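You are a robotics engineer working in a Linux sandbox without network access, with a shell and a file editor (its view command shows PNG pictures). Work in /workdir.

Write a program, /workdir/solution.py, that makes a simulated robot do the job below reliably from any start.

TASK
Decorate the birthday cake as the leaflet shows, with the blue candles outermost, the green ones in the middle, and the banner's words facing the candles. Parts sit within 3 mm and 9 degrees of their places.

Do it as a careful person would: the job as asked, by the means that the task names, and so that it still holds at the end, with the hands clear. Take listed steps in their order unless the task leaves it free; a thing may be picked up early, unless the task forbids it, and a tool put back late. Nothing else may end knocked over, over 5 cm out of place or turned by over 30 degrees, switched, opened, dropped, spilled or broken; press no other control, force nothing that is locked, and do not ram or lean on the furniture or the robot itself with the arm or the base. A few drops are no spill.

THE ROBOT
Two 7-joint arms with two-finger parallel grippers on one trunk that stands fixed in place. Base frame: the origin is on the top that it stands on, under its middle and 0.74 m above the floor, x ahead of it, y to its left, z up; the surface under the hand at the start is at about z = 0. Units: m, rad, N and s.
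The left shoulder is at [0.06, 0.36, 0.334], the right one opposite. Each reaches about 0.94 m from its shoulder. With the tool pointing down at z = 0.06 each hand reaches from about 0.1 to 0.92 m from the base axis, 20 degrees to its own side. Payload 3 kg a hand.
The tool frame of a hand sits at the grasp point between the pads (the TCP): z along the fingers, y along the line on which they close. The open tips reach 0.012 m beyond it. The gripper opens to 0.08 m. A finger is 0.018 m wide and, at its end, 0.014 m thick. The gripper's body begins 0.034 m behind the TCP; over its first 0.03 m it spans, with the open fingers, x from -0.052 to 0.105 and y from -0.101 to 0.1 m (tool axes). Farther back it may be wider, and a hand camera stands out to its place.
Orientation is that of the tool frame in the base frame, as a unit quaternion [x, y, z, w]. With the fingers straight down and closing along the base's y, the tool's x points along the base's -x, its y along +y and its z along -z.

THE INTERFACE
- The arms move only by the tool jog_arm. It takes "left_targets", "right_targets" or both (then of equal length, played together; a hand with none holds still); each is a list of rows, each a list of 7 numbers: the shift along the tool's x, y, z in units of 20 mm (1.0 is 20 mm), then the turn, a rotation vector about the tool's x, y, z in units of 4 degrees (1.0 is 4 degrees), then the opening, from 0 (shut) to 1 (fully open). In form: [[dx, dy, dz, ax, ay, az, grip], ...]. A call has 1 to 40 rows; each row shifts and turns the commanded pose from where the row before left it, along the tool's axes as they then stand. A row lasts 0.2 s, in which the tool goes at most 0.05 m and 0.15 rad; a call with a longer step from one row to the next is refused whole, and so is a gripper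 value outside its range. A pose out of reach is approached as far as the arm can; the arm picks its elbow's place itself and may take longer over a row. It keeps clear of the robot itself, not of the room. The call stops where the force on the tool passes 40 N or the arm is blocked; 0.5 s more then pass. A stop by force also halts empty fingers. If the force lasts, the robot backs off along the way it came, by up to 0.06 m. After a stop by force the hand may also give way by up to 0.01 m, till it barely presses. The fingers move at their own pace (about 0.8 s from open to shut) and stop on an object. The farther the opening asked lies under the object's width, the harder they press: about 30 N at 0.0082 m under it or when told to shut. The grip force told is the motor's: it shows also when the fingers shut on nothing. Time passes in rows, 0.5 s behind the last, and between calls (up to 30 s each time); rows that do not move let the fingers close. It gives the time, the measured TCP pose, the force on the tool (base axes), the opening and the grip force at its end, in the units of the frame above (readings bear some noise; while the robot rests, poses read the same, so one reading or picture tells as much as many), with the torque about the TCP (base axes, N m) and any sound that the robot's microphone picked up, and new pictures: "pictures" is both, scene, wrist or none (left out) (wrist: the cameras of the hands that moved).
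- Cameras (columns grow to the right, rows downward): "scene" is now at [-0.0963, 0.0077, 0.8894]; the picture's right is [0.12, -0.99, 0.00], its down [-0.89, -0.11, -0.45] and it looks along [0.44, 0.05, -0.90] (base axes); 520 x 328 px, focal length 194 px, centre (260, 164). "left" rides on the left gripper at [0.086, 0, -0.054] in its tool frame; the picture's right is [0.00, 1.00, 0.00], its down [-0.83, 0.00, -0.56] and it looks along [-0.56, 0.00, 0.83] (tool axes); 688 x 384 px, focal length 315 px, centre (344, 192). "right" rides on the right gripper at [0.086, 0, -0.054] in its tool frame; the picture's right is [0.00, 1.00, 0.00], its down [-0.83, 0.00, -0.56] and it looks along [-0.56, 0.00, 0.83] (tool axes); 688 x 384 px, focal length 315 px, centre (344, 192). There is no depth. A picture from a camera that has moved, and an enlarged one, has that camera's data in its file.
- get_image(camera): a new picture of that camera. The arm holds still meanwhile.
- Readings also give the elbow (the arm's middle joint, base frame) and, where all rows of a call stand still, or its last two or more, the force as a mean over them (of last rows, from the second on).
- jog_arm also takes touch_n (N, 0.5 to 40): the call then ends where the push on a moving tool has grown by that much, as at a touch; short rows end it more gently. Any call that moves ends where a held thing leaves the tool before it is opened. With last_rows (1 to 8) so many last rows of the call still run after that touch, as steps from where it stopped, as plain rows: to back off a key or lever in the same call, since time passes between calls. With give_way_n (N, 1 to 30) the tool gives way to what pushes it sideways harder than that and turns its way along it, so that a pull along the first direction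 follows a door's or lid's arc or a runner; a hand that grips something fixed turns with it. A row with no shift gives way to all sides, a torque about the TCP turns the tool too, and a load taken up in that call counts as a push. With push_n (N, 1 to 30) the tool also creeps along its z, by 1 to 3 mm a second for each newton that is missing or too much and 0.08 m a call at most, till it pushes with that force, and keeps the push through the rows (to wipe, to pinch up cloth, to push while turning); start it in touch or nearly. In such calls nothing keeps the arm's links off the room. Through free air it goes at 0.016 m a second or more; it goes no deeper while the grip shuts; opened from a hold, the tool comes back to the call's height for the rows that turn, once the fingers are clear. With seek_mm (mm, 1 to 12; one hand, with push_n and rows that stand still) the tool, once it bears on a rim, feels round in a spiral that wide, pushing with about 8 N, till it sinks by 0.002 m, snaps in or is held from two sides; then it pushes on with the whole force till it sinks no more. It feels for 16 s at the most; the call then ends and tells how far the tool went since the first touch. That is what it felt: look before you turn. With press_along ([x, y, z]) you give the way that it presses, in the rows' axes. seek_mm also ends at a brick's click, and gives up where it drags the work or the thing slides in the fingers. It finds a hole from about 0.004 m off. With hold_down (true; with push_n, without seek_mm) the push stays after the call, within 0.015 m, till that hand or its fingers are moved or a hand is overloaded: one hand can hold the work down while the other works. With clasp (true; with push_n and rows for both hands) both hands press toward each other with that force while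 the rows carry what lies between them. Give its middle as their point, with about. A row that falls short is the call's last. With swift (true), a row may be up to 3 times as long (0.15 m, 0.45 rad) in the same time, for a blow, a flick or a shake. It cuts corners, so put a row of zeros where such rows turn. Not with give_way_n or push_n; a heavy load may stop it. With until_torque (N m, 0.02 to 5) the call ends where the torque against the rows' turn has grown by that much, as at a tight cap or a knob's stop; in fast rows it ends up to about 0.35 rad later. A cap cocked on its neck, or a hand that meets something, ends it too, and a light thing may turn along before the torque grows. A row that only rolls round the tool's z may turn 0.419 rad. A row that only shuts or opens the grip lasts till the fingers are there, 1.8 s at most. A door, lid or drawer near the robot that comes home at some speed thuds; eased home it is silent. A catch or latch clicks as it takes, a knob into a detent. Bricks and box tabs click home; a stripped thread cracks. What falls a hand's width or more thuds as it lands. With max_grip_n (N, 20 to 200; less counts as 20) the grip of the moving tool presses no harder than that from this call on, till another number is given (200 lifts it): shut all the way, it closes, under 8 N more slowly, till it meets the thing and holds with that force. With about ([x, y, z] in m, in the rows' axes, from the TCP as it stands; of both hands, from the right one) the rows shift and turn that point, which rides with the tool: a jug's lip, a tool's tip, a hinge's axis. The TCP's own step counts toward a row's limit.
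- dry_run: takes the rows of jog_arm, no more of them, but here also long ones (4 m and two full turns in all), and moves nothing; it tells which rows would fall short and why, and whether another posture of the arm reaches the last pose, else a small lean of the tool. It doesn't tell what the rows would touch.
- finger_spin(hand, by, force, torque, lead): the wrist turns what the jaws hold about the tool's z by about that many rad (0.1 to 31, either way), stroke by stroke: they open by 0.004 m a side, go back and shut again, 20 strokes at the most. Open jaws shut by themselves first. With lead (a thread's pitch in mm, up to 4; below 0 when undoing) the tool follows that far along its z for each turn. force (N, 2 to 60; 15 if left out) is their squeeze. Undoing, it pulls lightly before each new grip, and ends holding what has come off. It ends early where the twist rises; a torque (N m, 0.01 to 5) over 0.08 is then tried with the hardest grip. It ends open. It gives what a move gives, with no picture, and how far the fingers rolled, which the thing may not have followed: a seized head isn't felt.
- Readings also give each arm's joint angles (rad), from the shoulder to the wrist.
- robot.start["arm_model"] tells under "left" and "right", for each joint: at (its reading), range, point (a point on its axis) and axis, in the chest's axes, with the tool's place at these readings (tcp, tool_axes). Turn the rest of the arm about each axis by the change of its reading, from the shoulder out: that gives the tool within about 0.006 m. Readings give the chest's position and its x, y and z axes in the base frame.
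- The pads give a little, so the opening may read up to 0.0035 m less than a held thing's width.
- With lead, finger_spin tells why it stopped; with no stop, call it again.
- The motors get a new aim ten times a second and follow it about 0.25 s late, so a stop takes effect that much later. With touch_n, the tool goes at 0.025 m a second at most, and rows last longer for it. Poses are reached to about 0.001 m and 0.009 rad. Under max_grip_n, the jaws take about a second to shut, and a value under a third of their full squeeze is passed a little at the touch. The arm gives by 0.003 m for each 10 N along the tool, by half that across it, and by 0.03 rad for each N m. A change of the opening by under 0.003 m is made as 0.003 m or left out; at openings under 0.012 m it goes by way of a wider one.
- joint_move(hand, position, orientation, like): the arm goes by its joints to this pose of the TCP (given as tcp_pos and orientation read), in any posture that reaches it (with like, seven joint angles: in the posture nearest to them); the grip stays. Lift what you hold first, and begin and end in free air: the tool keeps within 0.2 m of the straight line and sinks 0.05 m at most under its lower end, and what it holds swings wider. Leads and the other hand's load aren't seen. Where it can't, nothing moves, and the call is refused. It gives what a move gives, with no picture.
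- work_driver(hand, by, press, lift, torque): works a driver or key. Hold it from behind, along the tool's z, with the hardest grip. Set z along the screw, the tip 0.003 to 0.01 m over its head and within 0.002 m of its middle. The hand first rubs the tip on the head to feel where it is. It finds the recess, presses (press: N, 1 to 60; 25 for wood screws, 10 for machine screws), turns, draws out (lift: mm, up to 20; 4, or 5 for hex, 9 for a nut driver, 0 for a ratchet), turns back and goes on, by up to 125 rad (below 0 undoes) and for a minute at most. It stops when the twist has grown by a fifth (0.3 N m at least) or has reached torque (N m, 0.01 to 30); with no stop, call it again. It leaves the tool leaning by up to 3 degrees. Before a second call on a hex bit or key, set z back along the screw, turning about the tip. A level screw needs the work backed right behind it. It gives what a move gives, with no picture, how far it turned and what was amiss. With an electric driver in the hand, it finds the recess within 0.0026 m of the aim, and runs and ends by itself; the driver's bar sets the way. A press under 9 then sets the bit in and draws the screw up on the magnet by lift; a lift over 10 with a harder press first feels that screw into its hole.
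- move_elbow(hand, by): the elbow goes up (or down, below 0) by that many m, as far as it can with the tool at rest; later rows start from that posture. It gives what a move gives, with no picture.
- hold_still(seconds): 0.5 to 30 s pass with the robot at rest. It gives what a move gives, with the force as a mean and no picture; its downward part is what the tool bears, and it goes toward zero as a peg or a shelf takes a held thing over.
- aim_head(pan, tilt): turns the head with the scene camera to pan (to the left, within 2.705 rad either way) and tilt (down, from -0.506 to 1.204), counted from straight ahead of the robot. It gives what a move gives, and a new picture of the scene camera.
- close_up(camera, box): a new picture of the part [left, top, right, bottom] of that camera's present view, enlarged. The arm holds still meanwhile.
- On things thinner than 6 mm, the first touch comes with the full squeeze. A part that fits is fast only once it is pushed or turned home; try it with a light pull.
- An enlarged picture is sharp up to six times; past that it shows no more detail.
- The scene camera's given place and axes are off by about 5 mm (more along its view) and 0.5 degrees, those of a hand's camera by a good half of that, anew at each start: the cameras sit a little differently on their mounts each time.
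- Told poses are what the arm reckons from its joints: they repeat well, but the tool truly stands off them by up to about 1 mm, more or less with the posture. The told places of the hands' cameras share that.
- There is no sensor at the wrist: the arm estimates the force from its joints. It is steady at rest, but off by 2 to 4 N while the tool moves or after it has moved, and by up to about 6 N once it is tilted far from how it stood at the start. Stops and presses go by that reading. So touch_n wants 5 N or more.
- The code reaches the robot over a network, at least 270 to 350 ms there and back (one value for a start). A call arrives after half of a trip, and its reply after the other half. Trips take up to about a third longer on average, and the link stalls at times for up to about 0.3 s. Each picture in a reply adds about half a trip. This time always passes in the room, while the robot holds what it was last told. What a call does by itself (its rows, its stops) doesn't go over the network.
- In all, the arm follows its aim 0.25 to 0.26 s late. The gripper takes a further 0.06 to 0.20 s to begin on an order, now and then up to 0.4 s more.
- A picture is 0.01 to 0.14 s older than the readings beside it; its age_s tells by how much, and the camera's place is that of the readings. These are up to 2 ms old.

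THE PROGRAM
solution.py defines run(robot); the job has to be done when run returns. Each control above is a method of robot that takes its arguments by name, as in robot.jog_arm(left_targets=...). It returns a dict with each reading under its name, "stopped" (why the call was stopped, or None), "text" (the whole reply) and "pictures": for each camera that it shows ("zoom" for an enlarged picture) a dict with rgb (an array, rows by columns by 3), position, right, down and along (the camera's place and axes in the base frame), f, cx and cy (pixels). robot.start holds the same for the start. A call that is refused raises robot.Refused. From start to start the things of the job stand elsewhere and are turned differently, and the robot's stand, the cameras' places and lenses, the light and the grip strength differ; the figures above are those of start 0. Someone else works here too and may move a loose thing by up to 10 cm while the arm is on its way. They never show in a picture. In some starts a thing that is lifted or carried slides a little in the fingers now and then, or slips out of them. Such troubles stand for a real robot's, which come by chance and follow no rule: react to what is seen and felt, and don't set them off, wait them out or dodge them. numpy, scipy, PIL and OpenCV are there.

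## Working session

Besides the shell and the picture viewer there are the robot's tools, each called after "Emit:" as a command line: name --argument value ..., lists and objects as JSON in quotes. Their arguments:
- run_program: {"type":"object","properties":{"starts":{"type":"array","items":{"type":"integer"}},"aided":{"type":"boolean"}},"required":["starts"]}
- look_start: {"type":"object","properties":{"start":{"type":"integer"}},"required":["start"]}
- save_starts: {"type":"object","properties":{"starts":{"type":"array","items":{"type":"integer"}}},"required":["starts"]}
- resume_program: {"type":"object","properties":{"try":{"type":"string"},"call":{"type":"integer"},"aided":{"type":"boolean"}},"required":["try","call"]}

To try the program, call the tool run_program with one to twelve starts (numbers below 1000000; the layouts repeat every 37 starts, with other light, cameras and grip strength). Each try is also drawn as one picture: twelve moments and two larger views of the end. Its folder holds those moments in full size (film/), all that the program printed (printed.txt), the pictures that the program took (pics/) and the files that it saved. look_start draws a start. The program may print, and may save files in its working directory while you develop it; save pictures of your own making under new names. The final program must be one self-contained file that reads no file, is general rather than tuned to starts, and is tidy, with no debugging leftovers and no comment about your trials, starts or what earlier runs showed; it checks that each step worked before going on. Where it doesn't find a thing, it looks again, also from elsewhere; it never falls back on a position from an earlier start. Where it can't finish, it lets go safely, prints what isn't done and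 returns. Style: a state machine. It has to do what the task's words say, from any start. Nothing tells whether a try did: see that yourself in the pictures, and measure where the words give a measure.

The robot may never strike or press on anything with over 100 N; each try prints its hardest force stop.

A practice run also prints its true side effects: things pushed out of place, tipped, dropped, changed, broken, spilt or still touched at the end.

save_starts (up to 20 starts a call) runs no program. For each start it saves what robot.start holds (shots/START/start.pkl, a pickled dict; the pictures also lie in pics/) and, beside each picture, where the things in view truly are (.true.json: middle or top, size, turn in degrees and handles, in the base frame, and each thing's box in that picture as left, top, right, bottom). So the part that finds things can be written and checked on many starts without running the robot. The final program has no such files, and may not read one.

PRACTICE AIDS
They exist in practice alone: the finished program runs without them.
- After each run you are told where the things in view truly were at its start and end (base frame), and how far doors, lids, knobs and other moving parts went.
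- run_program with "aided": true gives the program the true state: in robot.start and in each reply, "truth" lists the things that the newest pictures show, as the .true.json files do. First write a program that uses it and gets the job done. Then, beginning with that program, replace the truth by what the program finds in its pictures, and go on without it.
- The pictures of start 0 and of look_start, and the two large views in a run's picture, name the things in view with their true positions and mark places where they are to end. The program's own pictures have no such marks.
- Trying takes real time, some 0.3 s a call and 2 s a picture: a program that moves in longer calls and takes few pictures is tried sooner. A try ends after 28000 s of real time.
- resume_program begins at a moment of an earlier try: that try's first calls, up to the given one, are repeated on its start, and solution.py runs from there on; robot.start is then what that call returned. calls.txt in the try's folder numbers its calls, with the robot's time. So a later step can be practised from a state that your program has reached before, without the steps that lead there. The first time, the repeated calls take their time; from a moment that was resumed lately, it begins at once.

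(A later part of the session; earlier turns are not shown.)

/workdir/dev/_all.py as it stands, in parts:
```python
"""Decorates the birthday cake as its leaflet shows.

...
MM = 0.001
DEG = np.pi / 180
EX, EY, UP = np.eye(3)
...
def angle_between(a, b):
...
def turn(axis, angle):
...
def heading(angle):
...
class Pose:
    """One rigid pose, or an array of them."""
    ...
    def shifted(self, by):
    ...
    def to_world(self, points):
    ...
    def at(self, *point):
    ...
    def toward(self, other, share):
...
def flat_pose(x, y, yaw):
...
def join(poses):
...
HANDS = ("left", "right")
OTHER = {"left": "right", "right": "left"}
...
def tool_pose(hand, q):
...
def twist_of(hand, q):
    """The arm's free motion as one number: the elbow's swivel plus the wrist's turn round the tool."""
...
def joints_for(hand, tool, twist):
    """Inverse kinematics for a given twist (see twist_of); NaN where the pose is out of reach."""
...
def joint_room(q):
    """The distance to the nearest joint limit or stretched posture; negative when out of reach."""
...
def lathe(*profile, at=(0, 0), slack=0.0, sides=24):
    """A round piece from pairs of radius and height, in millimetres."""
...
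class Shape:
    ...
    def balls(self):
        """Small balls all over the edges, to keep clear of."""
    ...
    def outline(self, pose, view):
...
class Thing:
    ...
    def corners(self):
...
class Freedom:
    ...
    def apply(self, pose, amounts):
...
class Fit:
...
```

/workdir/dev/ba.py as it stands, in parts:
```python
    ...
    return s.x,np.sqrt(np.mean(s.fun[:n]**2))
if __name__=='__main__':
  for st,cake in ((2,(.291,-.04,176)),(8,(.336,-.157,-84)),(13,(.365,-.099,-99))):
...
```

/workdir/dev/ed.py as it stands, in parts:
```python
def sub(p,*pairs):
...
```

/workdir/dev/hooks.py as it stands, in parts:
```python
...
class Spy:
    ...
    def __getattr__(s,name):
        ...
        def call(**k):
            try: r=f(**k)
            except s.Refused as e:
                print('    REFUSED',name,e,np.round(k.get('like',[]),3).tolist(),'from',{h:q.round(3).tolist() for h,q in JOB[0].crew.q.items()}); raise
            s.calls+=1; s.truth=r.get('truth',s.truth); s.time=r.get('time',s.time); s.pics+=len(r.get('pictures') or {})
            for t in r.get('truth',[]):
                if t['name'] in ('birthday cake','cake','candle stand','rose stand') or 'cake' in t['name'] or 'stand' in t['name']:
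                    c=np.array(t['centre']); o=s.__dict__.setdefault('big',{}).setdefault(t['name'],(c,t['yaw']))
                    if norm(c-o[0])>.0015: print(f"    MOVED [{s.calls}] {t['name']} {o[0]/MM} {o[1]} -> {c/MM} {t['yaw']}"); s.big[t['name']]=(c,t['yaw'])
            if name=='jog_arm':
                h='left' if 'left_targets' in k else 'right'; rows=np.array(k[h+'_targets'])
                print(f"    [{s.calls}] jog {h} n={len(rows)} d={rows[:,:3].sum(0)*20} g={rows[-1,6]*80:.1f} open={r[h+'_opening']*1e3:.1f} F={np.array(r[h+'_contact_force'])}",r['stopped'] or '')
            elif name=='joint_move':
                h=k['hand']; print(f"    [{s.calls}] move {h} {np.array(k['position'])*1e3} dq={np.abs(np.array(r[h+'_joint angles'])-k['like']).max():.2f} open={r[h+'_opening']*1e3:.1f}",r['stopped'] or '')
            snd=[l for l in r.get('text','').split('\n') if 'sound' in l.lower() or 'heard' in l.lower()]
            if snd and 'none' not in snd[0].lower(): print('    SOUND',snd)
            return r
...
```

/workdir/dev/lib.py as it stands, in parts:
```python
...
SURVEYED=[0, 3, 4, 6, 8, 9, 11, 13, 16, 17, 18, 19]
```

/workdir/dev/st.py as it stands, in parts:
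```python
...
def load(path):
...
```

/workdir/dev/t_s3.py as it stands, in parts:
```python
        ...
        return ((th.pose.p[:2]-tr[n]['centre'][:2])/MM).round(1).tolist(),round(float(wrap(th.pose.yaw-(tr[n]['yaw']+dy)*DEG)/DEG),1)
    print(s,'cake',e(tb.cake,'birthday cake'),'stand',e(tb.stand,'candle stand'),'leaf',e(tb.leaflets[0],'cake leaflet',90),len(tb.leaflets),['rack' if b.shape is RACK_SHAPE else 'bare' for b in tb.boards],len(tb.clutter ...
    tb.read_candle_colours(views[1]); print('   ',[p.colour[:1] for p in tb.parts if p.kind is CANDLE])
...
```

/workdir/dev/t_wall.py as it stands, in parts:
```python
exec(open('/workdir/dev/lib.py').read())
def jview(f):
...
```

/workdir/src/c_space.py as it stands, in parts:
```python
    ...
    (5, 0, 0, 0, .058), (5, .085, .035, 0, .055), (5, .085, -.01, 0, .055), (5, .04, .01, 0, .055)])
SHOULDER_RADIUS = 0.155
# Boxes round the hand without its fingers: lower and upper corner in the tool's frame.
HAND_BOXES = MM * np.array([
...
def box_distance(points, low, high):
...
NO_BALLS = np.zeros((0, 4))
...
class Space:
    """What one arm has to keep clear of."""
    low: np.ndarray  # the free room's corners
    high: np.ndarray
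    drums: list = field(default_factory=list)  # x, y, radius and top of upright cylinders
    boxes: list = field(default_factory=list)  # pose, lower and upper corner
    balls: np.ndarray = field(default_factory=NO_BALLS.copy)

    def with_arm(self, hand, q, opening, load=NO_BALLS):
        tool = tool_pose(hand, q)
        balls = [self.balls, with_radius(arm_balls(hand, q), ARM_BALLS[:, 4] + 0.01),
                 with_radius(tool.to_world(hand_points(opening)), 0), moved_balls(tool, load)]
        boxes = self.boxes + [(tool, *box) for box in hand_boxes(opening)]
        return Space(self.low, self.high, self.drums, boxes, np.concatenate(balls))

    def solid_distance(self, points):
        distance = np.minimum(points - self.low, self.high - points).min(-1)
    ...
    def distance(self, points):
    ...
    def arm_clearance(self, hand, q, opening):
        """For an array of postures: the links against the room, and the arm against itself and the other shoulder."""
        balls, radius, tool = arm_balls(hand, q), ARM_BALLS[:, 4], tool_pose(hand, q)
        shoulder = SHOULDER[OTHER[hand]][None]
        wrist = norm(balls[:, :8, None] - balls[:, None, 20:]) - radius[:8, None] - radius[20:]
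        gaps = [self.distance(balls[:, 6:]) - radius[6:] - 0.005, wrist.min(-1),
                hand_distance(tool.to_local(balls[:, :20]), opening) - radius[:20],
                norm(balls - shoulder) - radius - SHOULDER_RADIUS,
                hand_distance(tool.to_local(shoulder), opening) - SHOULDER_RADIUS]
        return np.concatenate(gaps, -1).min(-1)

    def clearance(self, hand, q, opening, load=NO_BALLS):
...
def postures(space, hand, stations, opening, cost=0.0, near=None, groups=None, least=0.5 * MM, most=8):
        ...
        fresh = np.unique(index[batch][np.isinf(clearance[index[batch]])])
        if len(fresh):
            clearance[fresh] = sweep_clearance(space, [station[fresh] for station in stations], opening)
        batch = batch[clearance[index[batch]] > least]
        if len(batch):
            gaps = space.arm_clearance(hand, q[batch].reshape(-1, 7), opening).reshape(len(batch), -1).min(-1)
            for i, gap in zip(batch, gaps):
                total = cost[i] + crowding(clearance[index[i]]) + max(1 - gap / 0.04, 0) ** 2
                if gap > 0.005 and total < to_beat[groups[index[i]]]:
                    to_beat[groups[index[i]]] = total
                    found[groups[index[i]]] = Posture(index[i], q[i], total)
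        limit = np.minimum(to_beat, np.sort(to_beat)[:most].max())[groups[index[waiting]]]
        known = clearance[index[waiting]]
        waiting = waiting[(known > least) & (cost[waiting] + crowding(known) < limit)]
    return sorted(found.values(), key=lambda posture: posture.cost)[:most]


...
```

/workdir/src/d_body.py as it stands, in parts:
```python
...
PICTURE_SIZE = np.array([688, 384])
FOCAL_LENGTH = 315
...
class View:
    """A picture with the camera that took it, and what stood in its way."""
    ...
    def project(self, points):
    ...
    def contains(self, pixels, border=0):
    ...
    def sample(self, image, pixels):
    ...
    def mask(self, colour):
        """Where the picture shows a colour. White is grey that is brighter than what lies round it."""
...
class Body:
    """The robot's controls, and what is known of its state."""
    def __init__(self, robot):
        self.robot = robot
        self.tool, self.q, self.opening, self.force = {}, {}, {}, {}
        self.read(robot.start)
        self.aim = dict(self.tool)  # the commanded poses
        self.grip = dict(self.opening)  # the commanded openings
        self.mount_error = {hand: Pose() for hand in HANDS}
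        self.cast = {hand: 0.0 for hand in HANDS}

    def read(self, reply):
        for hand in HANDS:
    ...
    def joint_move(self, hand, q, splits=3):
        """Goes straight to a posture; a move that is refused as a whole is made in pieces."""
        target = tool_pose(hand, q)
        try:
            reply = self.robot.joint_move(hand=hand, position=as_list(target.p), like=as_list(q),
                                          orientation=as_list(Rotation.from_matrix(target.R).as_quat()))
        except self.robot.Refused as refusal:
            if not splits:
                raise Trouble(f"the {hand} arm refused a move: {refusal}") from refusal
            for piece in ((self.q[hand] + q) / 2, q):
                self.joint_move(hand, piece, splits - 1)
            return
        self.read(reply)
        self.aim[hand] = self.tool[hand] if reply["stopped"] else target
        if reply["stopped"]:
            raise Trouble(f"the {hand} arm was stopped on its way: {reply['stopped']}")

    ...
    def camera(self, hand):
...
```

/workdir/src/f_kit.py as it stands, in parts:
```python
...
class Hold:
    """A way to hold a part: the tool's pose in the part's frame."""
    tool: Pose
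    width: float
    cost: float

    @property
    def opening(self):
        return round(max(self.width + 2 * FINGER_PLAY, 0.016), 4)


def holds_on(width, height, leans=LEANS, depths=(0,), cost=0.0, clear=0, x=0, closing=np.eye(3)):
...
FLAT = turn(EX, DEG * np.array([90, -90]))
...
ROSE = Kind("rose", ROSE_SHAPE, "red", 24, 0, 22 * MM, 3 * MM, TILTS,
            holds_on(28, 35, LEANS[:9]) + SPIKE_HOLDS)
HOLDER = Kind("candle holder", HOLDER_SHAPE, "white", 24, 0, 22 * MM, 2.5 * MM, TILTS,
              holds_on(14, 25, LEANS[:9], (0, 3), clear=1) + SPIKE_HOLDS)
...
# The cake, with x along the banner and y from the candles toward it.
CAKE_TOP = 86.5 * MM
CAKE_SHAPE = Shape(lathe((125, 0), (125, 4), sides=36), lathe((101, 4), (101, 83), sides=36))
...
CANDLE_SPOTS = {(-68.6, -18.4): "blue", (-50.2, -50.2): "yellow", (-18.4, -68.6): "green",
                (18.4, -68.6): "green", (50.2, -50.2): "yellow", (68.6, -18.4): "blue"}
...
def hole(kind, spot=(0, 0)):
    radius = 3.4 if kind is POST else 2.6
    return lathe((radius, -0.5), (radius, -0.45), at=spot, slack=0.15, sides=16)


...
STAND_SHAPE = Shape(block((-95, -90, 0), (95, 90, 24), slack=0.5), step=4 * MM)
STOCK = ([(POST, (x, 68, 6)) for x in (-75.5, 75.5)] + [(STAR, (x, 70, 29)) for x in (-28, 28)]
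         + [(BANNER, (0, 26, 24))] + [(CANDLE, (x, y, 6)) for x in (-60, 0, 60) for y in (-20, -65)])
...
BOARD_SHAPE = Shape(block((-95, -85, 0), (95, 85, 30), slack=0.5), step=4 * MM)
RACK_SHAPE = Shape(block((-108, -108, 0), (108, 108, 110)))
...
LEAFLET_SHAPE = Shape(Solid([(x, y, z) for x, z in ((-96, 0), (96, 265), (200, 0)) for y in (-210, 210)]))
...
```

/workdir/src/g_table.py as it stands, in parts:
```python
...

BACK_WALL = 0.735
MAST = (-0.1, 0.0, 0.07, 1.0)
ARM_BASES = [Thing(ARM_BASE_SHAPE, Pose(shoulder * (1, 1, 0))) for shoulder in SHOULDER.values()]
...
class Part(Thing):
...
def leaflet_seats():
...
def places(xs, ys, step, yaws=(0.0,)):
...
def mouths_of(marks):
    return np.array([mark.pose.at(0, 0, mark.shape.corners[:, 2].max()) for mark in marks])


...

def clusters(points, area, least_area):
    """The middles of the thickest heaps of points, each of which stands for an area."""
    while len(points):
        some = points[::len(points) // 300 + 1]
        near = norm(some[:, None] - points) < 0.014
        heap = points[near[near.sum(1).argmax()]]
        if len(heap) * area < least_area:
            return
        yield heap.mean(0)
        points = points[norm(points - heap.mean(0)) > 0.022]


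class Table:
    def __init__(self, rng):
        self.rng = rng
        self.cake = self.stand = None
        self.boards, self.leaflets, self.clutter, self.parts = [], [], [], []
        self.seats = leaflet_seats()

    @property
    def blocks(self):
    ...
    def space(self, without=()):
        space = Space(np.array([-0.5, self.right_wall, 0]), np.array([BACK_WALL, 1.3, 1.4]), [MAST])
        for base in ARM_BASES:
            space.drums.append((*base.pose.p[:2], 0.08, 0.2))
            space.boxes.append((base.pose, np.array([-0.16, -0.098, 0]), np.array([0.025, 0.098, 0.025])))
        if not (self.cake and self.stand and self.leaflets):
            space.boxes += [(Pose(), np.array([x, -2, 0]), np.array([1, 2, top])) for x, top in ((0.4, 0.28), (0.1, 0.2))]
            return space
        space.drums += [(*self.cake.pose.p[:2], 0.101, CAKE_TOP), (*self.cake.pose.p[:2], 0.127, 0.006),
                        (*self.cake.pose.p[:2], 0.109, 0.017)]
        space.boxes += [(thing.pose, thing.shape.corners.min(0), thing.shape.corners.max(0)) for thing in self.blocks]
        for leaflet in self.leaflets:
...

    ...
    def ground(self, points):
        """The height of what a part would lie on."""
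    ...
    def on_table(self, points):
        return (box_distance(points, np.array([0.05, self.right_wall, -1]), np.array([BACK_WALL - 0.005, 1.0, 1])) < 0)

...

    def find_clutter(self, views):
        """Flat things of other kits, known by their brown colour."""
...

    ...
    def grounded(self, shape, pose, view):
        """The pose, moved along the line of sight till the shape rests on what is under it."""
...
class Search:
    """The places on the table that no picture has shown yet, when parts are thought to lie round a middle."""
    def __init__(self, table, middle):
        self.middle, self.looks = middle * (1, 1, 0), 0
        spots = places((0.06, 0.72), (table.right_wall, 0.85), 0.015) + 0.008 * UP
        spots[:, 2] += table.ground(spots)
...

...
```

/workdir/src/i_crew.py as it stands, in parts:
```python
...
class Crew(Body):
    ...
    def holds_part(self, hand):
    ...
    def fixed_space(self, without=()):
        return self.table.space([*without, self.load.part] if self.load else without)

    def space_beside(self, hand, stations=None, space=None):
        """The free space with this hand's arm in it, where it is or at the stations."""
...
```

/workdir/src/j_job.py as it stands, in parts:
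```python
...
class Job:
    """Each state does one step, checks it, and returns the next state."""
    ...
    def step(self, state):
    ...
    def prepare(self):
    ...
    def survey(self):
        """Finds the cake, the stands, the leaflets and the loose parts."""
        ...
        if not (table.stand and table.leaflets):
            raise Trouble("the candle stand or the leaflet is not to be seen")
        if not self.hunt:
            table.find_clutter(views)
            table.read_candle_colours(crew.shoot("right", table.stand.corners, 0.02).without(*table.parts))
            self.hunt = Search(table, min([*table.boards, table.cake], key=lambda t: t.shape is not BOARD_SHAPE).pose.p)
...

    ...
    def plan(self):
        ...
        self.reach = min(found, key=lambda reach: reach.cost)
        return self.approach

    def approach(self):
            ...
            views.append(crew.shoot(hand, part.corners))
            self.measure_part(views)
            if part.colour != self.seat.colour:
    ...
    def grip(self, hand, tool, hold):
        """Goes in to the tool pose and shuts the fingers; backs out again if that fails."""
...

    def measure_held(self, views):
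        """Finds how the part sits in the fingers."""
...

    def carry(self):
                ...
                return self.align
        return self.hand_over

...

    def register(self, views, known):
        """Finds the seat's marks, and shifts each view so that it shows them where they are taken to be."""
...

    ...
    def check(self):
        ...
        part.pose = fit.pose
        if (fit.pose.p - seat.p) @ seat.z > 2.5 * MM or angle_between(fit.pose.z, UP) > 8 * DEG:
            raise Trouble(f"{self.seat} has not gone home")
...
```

```bash
cd /workdir; cat > /tmp/e1.py <<'E'
exec(open('/workdir/dev/ed.py').read())
sub('c_space.py','SHOULDER_RADIUS = 0.155\n','SHOULDER_ROOM = 0.222, 0.18  # that an arm\'s links and its hand leave round the other shoulder\n',
'radius - SHOULDER_RADIUS,','radius - SHOULDER_ROOM[0],','''opening) - SHOULDER_RADIUS]
''','''opening) - SHOULDER_ROOM[1]]
        gaps += [0.2 * np.abs(q - bad)[:, :6].max(-1, keepdims=True) - 0.04 for arm, bad in self.refused if arm == hand]
''','''    balls: np.ndarray = field(default_factory=NO_BALLS.copy)
''','''    balls: np.ndarray = field(default_factory=NO_BALLS.copy)
    refused: list = field(default_factory=list)  # hands with postures that the robot would not go to
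''','return Space(self.low, self.high, self.drums, boxes, np.concatenate(balls))','return replace(self, boxes=boxes, balls=np.concatenate(balls))',
'if gap > 0.005 and total','if gap > max(least, 0.005) and total')
sub('d_body.py','''            if not splits:
''','''            if not splits:
                self.refused.append((hand, q))
''','''        self.cast = {hand: 0.0 for hand in HANDS}
''','''        self.cast = {hand: 0.0 for hand in HANDS}
        self.refused = []
''')
sub('i_crew.py','''        return self.table.space([*without, self.load.part] if self.load else without)''',
'''        return replace(self.table.space([*without, self.load.part] if self.load else without), refused=self.refused)''')
sub('f_kit.py','CAKE_TOP = 86.5 * MM','CAKE_TOP = 87 * MM','lathe((radius, -0.5), (radius, -0.45)','lathe((radius, -1), (radius, -0.95)')
sub('g_table.py','''BACK_WALL = 0.735
MAST = (-0.1, 0.0, 0.07, 1.0)''','''MAST = (-0.1, 0.0, 0.11, 1.0)''',
'mark.pose.at(0, 0, mark.shape.corners[:, 2].max())','mark.pose.at(0, 0, mark.shape.corners[:, 2].max(initial=0))',
'''        self.seats = leaflet_seats()
''','''        self.seats = leaflet_seats()
        self.back_wall, self.right_wall = 0.69, -0.52
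''','''    @property
    def right_wall(self):
        return min(self.stand.pose.p[1] - 0.25, -0.52) if self.stand else -0.52

''','','np.array([BACK_WALL, 1.3, 1.4])','np.array([self.back_wall, 1.3, 1.4])',
'''        return (box_distance(points, np.array([0.05, self.right_wall, -1]), np.array([BACK_WALL - 0.005, 1.0, 1])) < 0)''',
'''        return box_distance(points, np.array([0.03, self.right_wall, -1]), np.array([self.back_wall, 1.0, 1])) < 0''',
'places((0.06, 0.72), (table.right_wall, 0.85), 0.015)','places((0.04, table.back_wall), (table.right_wall, 0.85), 0.015)',
'''    def find_clutter(self, views):''','''    def find_walls(self, views):
        back, score = wall_distance(views, EX, np.arange(0.6, 0.86, 0.002), np.arange(-0.5, 1, 0.01)[:, None] * EY)
        if score > 0.22:
            self.back_wall = back - 0.012
        right, score = wall_distance(views, -EY, np.arange(0.45, 1.1, 0.002), np.arange(0.05, 0.65, 0.01)[:, None] * EX)
        self.right_wall = 0.012 - right if score > 0.5 else min(self.stand.pose.p[1] - 0.25, self.right_wall)

    def find_clutter(self, views):''',
'''def clusters(points''','''def wall_distance(views, outward, distances, line):
    """At which of the distances the dark table meets a light wall along the line, and how clearly."""
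    lines, total, count = distances[:, None, None] * outward + line, 0, 10
    for view in views:
        seen = view.contains(view.project(lines), 4)
        wall, table = (view.sample(view.mask("light"), view.project(lines + by * outward)) for by in (0.008, -0.008))
        total, count = total + (np.clip((wall - table) / 0.25, -1, 1) * seen).sum(1), count + seen.sum(1)
    return distances[np.argmax(total / count)], np.max(total / count)


def clusters(points''')
sub('j_job.py','''            table.find_clutter(views)
''','''            table.find_walls(views)
            table.find_clutter(views)
''','> 2.5 * MM or angle_between','> 4 * MM or angle_between')
E
python /tmp/e1.py
cat > dev/dry.py <<'E'
# kinematic dry run of the whole job on made-up layouts: dry.py seed [seed ...]
exec(open('/workdir/dev/lib.py').read())
import traceback
def truth_of(s):
    T={}
    for f in glob.glob(f'/workdir/shots/{s}/pics/*.true.json'):
        d=json.load(open(f)); d=d if isinstance(d,list) else d['things']
        for t in d: T[t['name']]=t
    if s in SURVEYED:
        for t in survey(s)[1]: T[t['name']]=t
    return T
def layouts():
    if os.path.exists('/workdir/dev/layouts.pkl'): return pickle.load(open('/workdir/dev/layouts.pkl','rb'))
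    L=[]
    for s in range(20):
        T=truth_of(s)
        if all(k in T for k in('birthday cake','candle stand','rose stand','cake leaflet')): L.append((s,{k:(T[k]['centre'],T[k]['yaw']) for k in('birthday cake','candle stand','rose stand','cake leaflet')}))
    pickle.dump(L,open('/workdir/dev/layouts.pkl','wb')); return L
def drop_part(t,kind,rng,region,touch,tilt):
    sp=t.space()
    for _ in range(999):
        R=turn(UP,rng.uniform(0,7))@(turn(EY,tilt*DEG) if kind.is_round else FLAT[rng.integers(2)])
        p=np.array([*rng.uniform(*region),0.]); lv=t.ground(p[None])[0]
        if lv>0.05 or (lv>0 and rng.random()<.8): continue
        pose=Pose(p,R); pose=pose.shifted((lv+.0002-pose.to_world(kind.shape.corners)[:,2].min())*UP)
        gap=lambda ps: replace(sp,low=sp.low-UP).distance(ps.to_world(kind.shape.balls[:,:3])).min()
        if gap(pose)<0 or (t.ground(pose.to_world(kind.shape.corners))!=lv).any(): continue
        if touch and lv==0:
            if gap(pose)>.05: continue
            d=heading(np.array(rng.uniform(0,7))); k=0
            while gap(pose.shifted(.001*d))>0 and k<60: pose=pose.shifted(.001*d); k+=1
            if k==60: continue
        return pose
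def make(seed,touch=.12):
    rng=np.random.default_rng(seed); L=layouts(); s,T=L[seed%len(L)]
    t=Table(np.random.default_rng(0)); fp=lambda k,dy=0:flat_pose(T[k][0][0],T[k][0][1],np.array((T[k][1]+dy)*DEG))
    t.cake=Thing(CAKE_SHAPE,fp('birthday cake',90*(seed//len(L)%4)))
    t.stand=Thing(STAND_SHAPE,fp('candle stand')); t.boards=[Thing(BOARD_SHAPE,fp('rose stand'))]
    y=round((T['rose stand'][0][1]-.055)*10)/10+.055; t.right_wall=y-.875; t.back_wall=.735 if s!=1 else .69
    t.leaflets=[Thing(LEAFLET_SHAPE,fp('cake leaflet',90)),Thing(LEAFLET_SHAPE,flat_pose(.62,y+.55,np.array(0.)))]
    t.clutter=[Thing(RACK_SHAPE,flat_pose(.45,y+.37,np.array(0.)))]
    cols=list(rng.permutation(list(CANDLE_SPOTS.values())))
    t.parts=[Part(k.shape,t.stand.pose@Pose(MM*np.array(at)),k,k.colour or cols.pop(),t.stand) for k,at in STOCK]
    for k in [ROSE]*3+[HOLDER]*6:
        tilt=rng.choice([139,175] if k is ROSE else [68,110])
        t.parts.append(Part(k.shape,drop_part(t,k,rng,((.1,y-.26),(.64,y+.18)),rng.random()<touch,tilt),k,k.colour))
    return s,t
class Fake:
    class Refused(Exception): pass
    start=pickle.load(open('/workdir/shots/0/start.pkl','rb'))
NOTES=[]; J=[None]
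def note(*a): NOTES.append(' '.join(map(str,a))); VERB and _p('   ',*a)
_p=print; VERB=os.environ.get('V'); LASTP=['']
def print(*a): LASTP[0]=str(a[0])
def f_jog(s,hand,*targets,speed=.2,opening=None,**o):
    j=J[0]
    if opening is not None:
        s.grip[hand]=opening; s.opening[hand]=round(opening if opening>0 else (s.load.hold.width if s.holds_part(hand) else j._w)-.0007,4)
    for t in targets:
        line=s.aim[hand].toward(t,np.linspace(0,1,6)); q=joints_for(hand,line,twist_of(hand,s.q[hand]))
        if not (joint_room(q)>0).all(): note('jog out of range',j._state,joint_room(q).min().round(2)); q=np.where(np.isnan(q),s.q[hand],q)
        sp=s.fixed_space([j.part] if j.part else [])
        if j._state not in('hand_over','prepare'): sp=s.space_beside(OTHER[hand],space=sp)
        c=sp.clearance(hand,q,s.opening[hand]).min()
        if c<-.001 and j._state!='prepare': note('jog clearance',j._state,j.part.kind.name,round(c/MM,1))
        s.q[hand]=q[-1]; s.aim[hand]=s.tool[hand]=t
Body.jog=f_jog
def f_move(s,hand,q,splits=3): s.q[hand]=q; s.aim[hand]=s.tool[hand]=tool_pose(hand,q); J[0]._moves+=1
Body.joint_move=f_move
def f_pic(s,hand,box=None):
    v=View(s.camera(hand),FOCAL_LENGTH,PICTURE_SIZE/2)
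    if box is not None:
        k=688/(box[2]-box[0]); v=View(v.pose,v.f*k,(v.centre-box[:2])*k)
    return v
Body.picture=f_pic
Table.has_moved=lambda *a:False; Table.refit_board=lambda *a:None
def f_fit(shape,pose,freedom,views,rng,count=0):
    seen=[shape.outline(pose,v).lengths.sum() for v in views]; who=sys._getframe(1).f_code.co_name; j=J[0]
    if who=='register' and min(seen)<6 or who in('check','measure_part') and max(seen)<40 or who=='measure_held' and len(views)>1 and min(seen)<12: note('poor view',who,j._state,j.part.kind.name,np.round(seen))
    if who=='measure_held' and j._fresh:
        j._fresh=False; pose=freedom.apply(pose,rng.normal(size=6)*.5)
    return Fit(pose,np.array([.9*(x>3) for x in seen]),np.array(seen),np.zeros((len(views),2)),0.)
fit_pose=f_fit; colour_share=lambda part,colour,view: float(part.colour==colour)
_grip=Job.grip
def f_grip(s,hand,tool,hold,*a): s._w=hold.width; s._fresh=True; _grip(s,hand,tool,hold,*a)
Job.grip=f_grip; Job.survey=lambda s:s.carry if s.crew.load else s.choose; Job.survey.__name__='survey'
Table.grounded=lambda s,shape,pose,view:pose
def f_search(s):
    s.table.parts.append(s.part); s.part.pose=Table.grounded(s.table,0,s.part.pose,0); return s.choose
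f_search.__name__='search'; Job.search=f_search
def dry(seed,stop=None,touch=.12,edit=None):
    s,t=make(seed,touch); j=J[0]=Job(Fake()); j.table=j.crew.table=t; j._moves=0; j._fresh=False; j._state='prepare'; j.prepare()
    j.hunt=Search(t,t.boards[0].pose.p); NOTES.clear(); state=j.choose; T={}; n={}; tr=[]; t00=time.process_time()
    if edit: edit(j)
    while state:
        j._state=name=state.__name__; t0=time.process_time()
        VERB and _p(name,j.seat,(j.reach.hand,round(j.reach.hold.width/MM),round(angle_between(j.reach.hold.tool.z,-UP)/DEG),round(j.reach.cost,1)) if name in('approach','align') else '')
        nxt=j.step(state); T[name]=T.get(name,0)+time.process_time()-t0; n[name]=n.get(name,0)+1
        if nxt==j.recover:
            tr.append(f'{j.table.seats.index(j.seat)}:{name}:{LASTP[0]}'); VERB and _p('!!',LASTP[0])
            if stop and stop in LASTP[0]: return j
        state=nxt
        if len(tr)>14: break
    from collections import Counter
    _p(f'seed {seed} lay {s} yaw {t.cake.pose.yaw/DEG:.0f} done {sum(x.part is not None for x in t.seats)} cpu {time.process_time()-t00:.0f} passes {n.get("hand_over",0)} moves {j._moves}',{k:round(v) for k,v in T.items() if v>8})
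    for k,c in Counter(tr).items(): _p('    T',c,k)
    for k,c in list(Counter(x.split('[')[0] if 'poor' in x else ' '.join(x.split()[:-1]) for x in NOTES).items()): _p('    N',c,k,[x for x in NOTES if x.startswith(k)][0][len(k):])
    return j
if __name__=='__main__':
    for a in sys.argv[1:]: dry(int(a))
E
export OMP_NUM_THREADS=1; python -c "
import sys; sys.argv=['x']
exec(open('dev/dry.py').read()); _p([l[0] for l in layouts()])"; (timeout 550 python dev/dry.py 0 2 > /tmp/d0.txt 2>&1 & timeout 550 python dev/dry.py 1 3 > /tmp/d1.txt 2>&1; wait); cat /tmp/d0.txt /tmp/d1.txt | cut -c1-200
```

```text
[0, 1, 2, 4, 5, 8, 9, 10, 11, 12, 13, 14, 17, 18]
Traceback (most recent call last):
  File "/workdir/dev/dry.py", line 110, in <module>
    for a in sys.argv[1:]: dry(int(a))
                           ~~~^^^^^^^^
  File "/workdir/dev/dry.py", line 98, in dry
    nxt=j.step(state); T[name]=T.get(name,0)+time.process_time()-t0; n[name]=n.get(name,0)+1
  File "/workdir/dev/_all.py", line 1842, in step
    return state()
  File "/workdir/dev/_all.py", line 1978, in approach
    self.measure_part(views)
    ~~~~~~~~~~~~~~~~~^^^^^^^
  File "/workdir/dev/_all.py", line 2004, in measure_part
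    part.pose = self.table.grounded(part.shape, part.pose, (part.views + views)[-2])
                                                           ~~~~~~~~~~~~~~~~~~~~^^^^
IndexError: list index out of range
Traceback (most recent call last):
  File "/workdir/dev/dry.py", line 110, in <module>
    for a in sys.argv[1:]: dry(int(a))
                           ~~~^^^^^^^^
  File "/workdir/dev/dry.py", line 98, in dry
    nxt=j.step(state); T[name]=T.get(name,0)+time.process_time()-t0; n[name]=n.get(name,0)+1
  File "/workdir/dev/_all.py", line 1842, in step
    return state()
  File "/workdir/dev/_all.py", line 1978, in approach
    self.measure_part(views)
    ~~~~~~~~~~~~~~~~~^^^^^^^
  File "/workdir/dev/_all.py", line 2004, in measure_part
    part.pose = self.table.grounded(part.shape, part.pose, (part.views + views)[-2])
                                                           ~~~~~~~~~~~~~~~~~~~~^^^^
IndexError: list index out of range
```

```bash
cd /workdir; ls; wc -l src/*.py dev/*.py; cat dev/dry.py; cat dev/mk.sh
```

```text
__pycache__
dev
pics
runs
shots
solution.py
src
start0
v
   146 src/a_geom.py
   107 src/b_arm.py
   273 src/c_space.py
   226 src/d_body.py
   321 src/e_fit.py
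   139 src/f_kit.py
   334 src/g_table.py
   117 src/h_plan.py
   147 src/i_crew.py
   450 src/j_job.py
  2260 dev/_all.py
    57 dev/ba.py
   110 dev/dry.py
     8 dev/ed.py
    19 dev/fk0.py
     9 dev/fm.py
    99 dev/hooks.py
    75 dev/kin.py
    38 dev/lib.py
     7 dev/meas.py
    12 dev/mont.py
    27 dev/p1.py
    47 dev/p2.py
    27 dev/p3.py
    48 dev/p4.py
    25 dev/p5.py
    15 dev/p6.py
    11 dev/pk.py
    29 dev/probe2.py
    44 dev/probe3.py
    39 dev/probe_lib.py
     9 dev/rec.py
     5 dev/st.py
    23 dev/t_dim.py
    21 dev/t_fit.py
    19 dev/t_jog.py
    11 dev/t_pad.py
    33 dev/t_pad2.py
    39 dev/t_pad3.py
    21 dev/t_ref.py
    19 dev/t_rose.py
     7 dev/t_s0.py
    15 dev/t_s1.py
    17 dev/t_s2.py
    31 dev/t_s3.py
    23 dev/t_wall.py
  5559 total
# kinematic dry run of the whole job on made-up layouts: dry.py seed [seed ...]
exec(open('/workdir/dev/lib.py').read())
import traceback
def truth_of(s):
    T={}
    for f in glob.glob(f'/workdir/shots/{s}/pics/*.true.json'):
        d=json.load(open(f)); d=d if isinstance(d,list) else d['things']
        for t in d: T[t['name']]=t
    if s in SURVEYED:
        for t in survey(s)[1]: T[t['name']]=t
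    return T
def layouts():
    if os.path.exists('/workdir/dev/layouts.pkl'): return pickle.load(open('/workdir/dev/layouts.pkl','rb'))
    L=[]
    for s in range(20):
        T=truth_of(s)
        if all(k in T for k in('birthday cake','candle stand','rose stand','cake leaflet')): L.append((s,{k:(T[k]['centre'],T[k]['yaw']) for k in('birthday cake','candle stand','rose stand','cake leaflet')}))
    pickle.dump(L,open('/workdir/dev/layouts.pkl','wb')); return L
def drop_part(t,kind,rng,region,touch,tilt):
    sp=t.space()
    for _ in range(999):
        R=turn(UP,rng.uniform(0,7))@(turn(EY,tilt*DEG) if kind.is_round else FLAT[rng.integers(2)])
        p=np.array([*rng.uniform(*region),0.]); lv=t.ground(p[None])[0]
        if lv>0.05 or (lv>0 and rng.random()<.8): continue
        pose=Pose(p,R); pose=pose.shifted((lv+.0002-pose.to_world(kind.shape.corners)[:,2].min())*UP)
        gap=lambda ps: replace(sp,low=sp.low-UP).distance(ps.to_world(kind.shape.balls[:,:3])).min()
        if gap(pose)<0 or (t.ground(pose.to_world(kind.shape.corners))!=lv).any(): continue
        if touch and lv==0:
            if gap(pose)>.05: continue
            d=heading(np.array(rng.uniform(0,7))); k=0
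            while gap(pose.shifted(.001*d))>0 and k<60: pose=pose.shifted(.001*d); k+=1
            if k==60: continue
        return pose
def make(seed,touch=.12):
    rng=np.random.default_rng(seed); L=layouts(); s,T=L[seed%len(L)]
    t=Table(np.random.default_rng(0)); fp=lambda k,dy=0:flat_pose(T[k][0][0],T[k][0][1],np.array((T[k][1]+dy)*DEG))
    t.cake=Thing(CAKE_SHAPE,fp('birthday cake',90*(seed//len(L)%4)))
    t.stand=Thing(STAND_SHAPE,fp('candle stand')); t.boards=[Thing(BOARD_SHAPE,fp('rose stand'))]
    y=round((T['rose stand'][0][1]-.055)*10)/10+.055; t.right_wall=y-.875; t.back_wall=.735 if s!=1 else .69
    t.leaflets=[Thing(LEAFLET_SHAPE,fp('cake leaflet',90)),Thing(LEAFLET_SHAPE,flat_pose(.62,y+.55,np.array(0.)))]
    t.clutter=[Thing(RACK_SHAPE,flat_pose(.45,y+.37,np.array(0.)))]
    cols=list(rng.permutation(list(CANDLE_SPOTS.values())))
    t.parts=[Part(k.shape,t.stand.pose@Pose(MM*np.array(at)),k,k.colour or cols.pop(),t.stand) for k,at in STOCK]
    for k in [ROSE]*3+[HOLDER]*6:
        tilt=rng.choice([139,175] if k is ROSE else [68,110])
        t.parts.append(Part(k.shape,drop_part(t,k,rng,((.1,y-.26),(.64,y+.18)),rng.random()<touch,tilt),k,k.colour))
    return s,t
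class Fake:
    class Refused(Exception): pass
    start=pickle.load(open('/workdir/shots/0/start.pkl','rb'))
NOTES=[]; J=[None]
def note(*a): NOTES.append(' '.join(map(str,a))); VERB and _p('   ',*a)
_p=print; VERB=os.environ.get('V'); LASTP=['']
def print(*a): LASTP[0]=str(a[0])
def f_jog(s,hand,*targets,speed=.2,opening=None,**o):
    j=J[0]
    if opening is not None:
        s.grip[hand]=opening; s.opening[hand]=round(opening if opening>0 else (s.load.hold.width if s.holds_part(hand) else j._w)-.0007,4)
    for t in targets:
        line=s.aim[hand].toward(t,np.linspace(0,1,6)); q=joints_for(hand,line,twist_of(hand,s.q[hand]))
        if not (joint_room(q)>0).all(): note('jog out of range',j._state,joint_room(q).min().round(2)); q=np.where(np.isnan(q),s.q[hand],q)
        sp=s.fixed_space([j.part] if j.part else [])
        if j._state not in('hand_over','prepare'): sp=s.space_beside(OTHER[hand],space=sp)
        c=sp.clearance(hand,q,s.opening[hand]).min()
        if c<-.001 and j._state!='prepare': note('jog clearance',j._state,j.part.kind.name,round(c/MM,1))
        s.q[hand]=q[-1]; s.aim[hand]=s.tool[hand]=t
Body.jog=f_jog
def f_move(s,hand,q,splits=3): s.q[hand]=q; s.aim[hand]=s.tool[hand]=tool_pose(hand,q); J[0]._moves+=1
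Body.joint_move=f_move
def f_pic(s,hand,box=None):
    v=View(s.camera(hand),FOCAL_LENGTH,PICTURE_SIZE/2)
    if box is not None:
        k=688/(box[2]-box[0]); v=View(v.pose,v.f*k,(v.centre-box[:2])*k)
    return v
Body.picture=f_pic
Table.has_moved=lambda *a:False; Table.refit_board=lambda *a:None
def f_fit(shape,pose,freedom,views,rng,count=0):
    seen=[shape.outline(pose,v).lengths.sum() for v in views]; who=sys._getframe(1).f_code.co_name; j=J[0]
    if who=='register' and min(seen)<6 or who in('check','measure_part') and max(seen)<40 or who=='measure_held' and len(views)>1 and min(seen)<12: note('poor view',who,j._state,j.part.kind.name,np.round(seen))
    if who=='measure_held' and j._fresh:
        j._fresh=False; pose=freedom.apply(pose,rng.normal(size=6)*.5)
    return Fit(pose,np.array([.9*(x>3) for x in seen]),np.array(seen),np.zeros((len(views),2)),0.)
fit_pose=f_fit; colour_share=lambda part,colour,view: float(part.colour==colour)
_grip=Job.grip
def f_grip(s,hand,tool,hold,*a): s._w=hold.width; s._fresh=True; _grip(s,hand,tool,hold,*a)
Job.grip=f_grip; Job.survey=lambda s:s.carry if s.crew.load else s.choose; Job.survey.__name__='survey'
Table.grounded=lambda s,shape,pose,view:pose
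def f_search(s):
    s.table.parts.append(s.part); s.part.pose=Table.grounded(s.table,0,s.part.pose,0); return s.choose
f_search.__name__='search'; Job.search=f_search
def dry(seed,stop=None,touch=.12,edit=None):
    s,t=make(seed,touch); j=J[0]=Job(Fake()); j.table=j.crew.table=t; j._moves=0; j._fresh=False; j._state='prepare'; j.prepare()
    j.hunt=Search(t,t.boards[0].pose.p); NOTES.clear(); state=j.choose; T={}; n={}; tr=[]; t00=time.process_time()
    if edit: edit(j)
    while state:
        j._state=name=state.__name__; t0=time.process_time()
        VERB and _p(name,j.seat,(j.reach.hand,round(j.reach.hold.width/MM),round(angle_between(j.reach.hold.tool.z,-UP)/DEG),round(j.reach.cost,1)) if name in('approach','align') else '')
        nxt=j.step(state); T[name]=T.get(name,0)+time.process_time()-t0; n[name]=n.get(name,0)+1
        if nxt==j.recover:
            tr.append(f'{j.table.seats.index(j.seat)}:{name}:{LASTP[0]}'); VERB and _p('!!',LASTP[0])
            if stop and stop in LASTP[0]: return j
        state=nxt
        if len(tr)>14: break
    from collections import Counter
    _p(f'seed {seed} lay {s} yaw {t.cake.pose.yaw/DEG:.0f} done {sum(x.part is not None for x in t.seats)} cpu {time.process_time()-t00:.0f} passes {n.get("hand_over",0)} moves {j._moves}',{k:round(v) for k,v in T.items() if v>8})
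    for k,c in Counter(tr).items(): _p('    T',c,k)
    for k,c in list(Counter(x.split('[')[0] if 'poor' in x else ' '.join(x.split()[:-1]) for x in NOTES).items()): _p('    N',c,k,[x for x in NOTES if x.startswith(k)][0][len(k):])
    return j
if __name__=='__main__':
    for a in sys.argv[1:]: dry(int(a))
#!/bin/bash
# usage: mk.sh 'dict(parts=2)'
cd /workdir; { cat src/*.py; echo; echo "DEV=${1:-dict()}"; cat dev/hooks.py; } > solution.py; python -m py_compile solution.py
```

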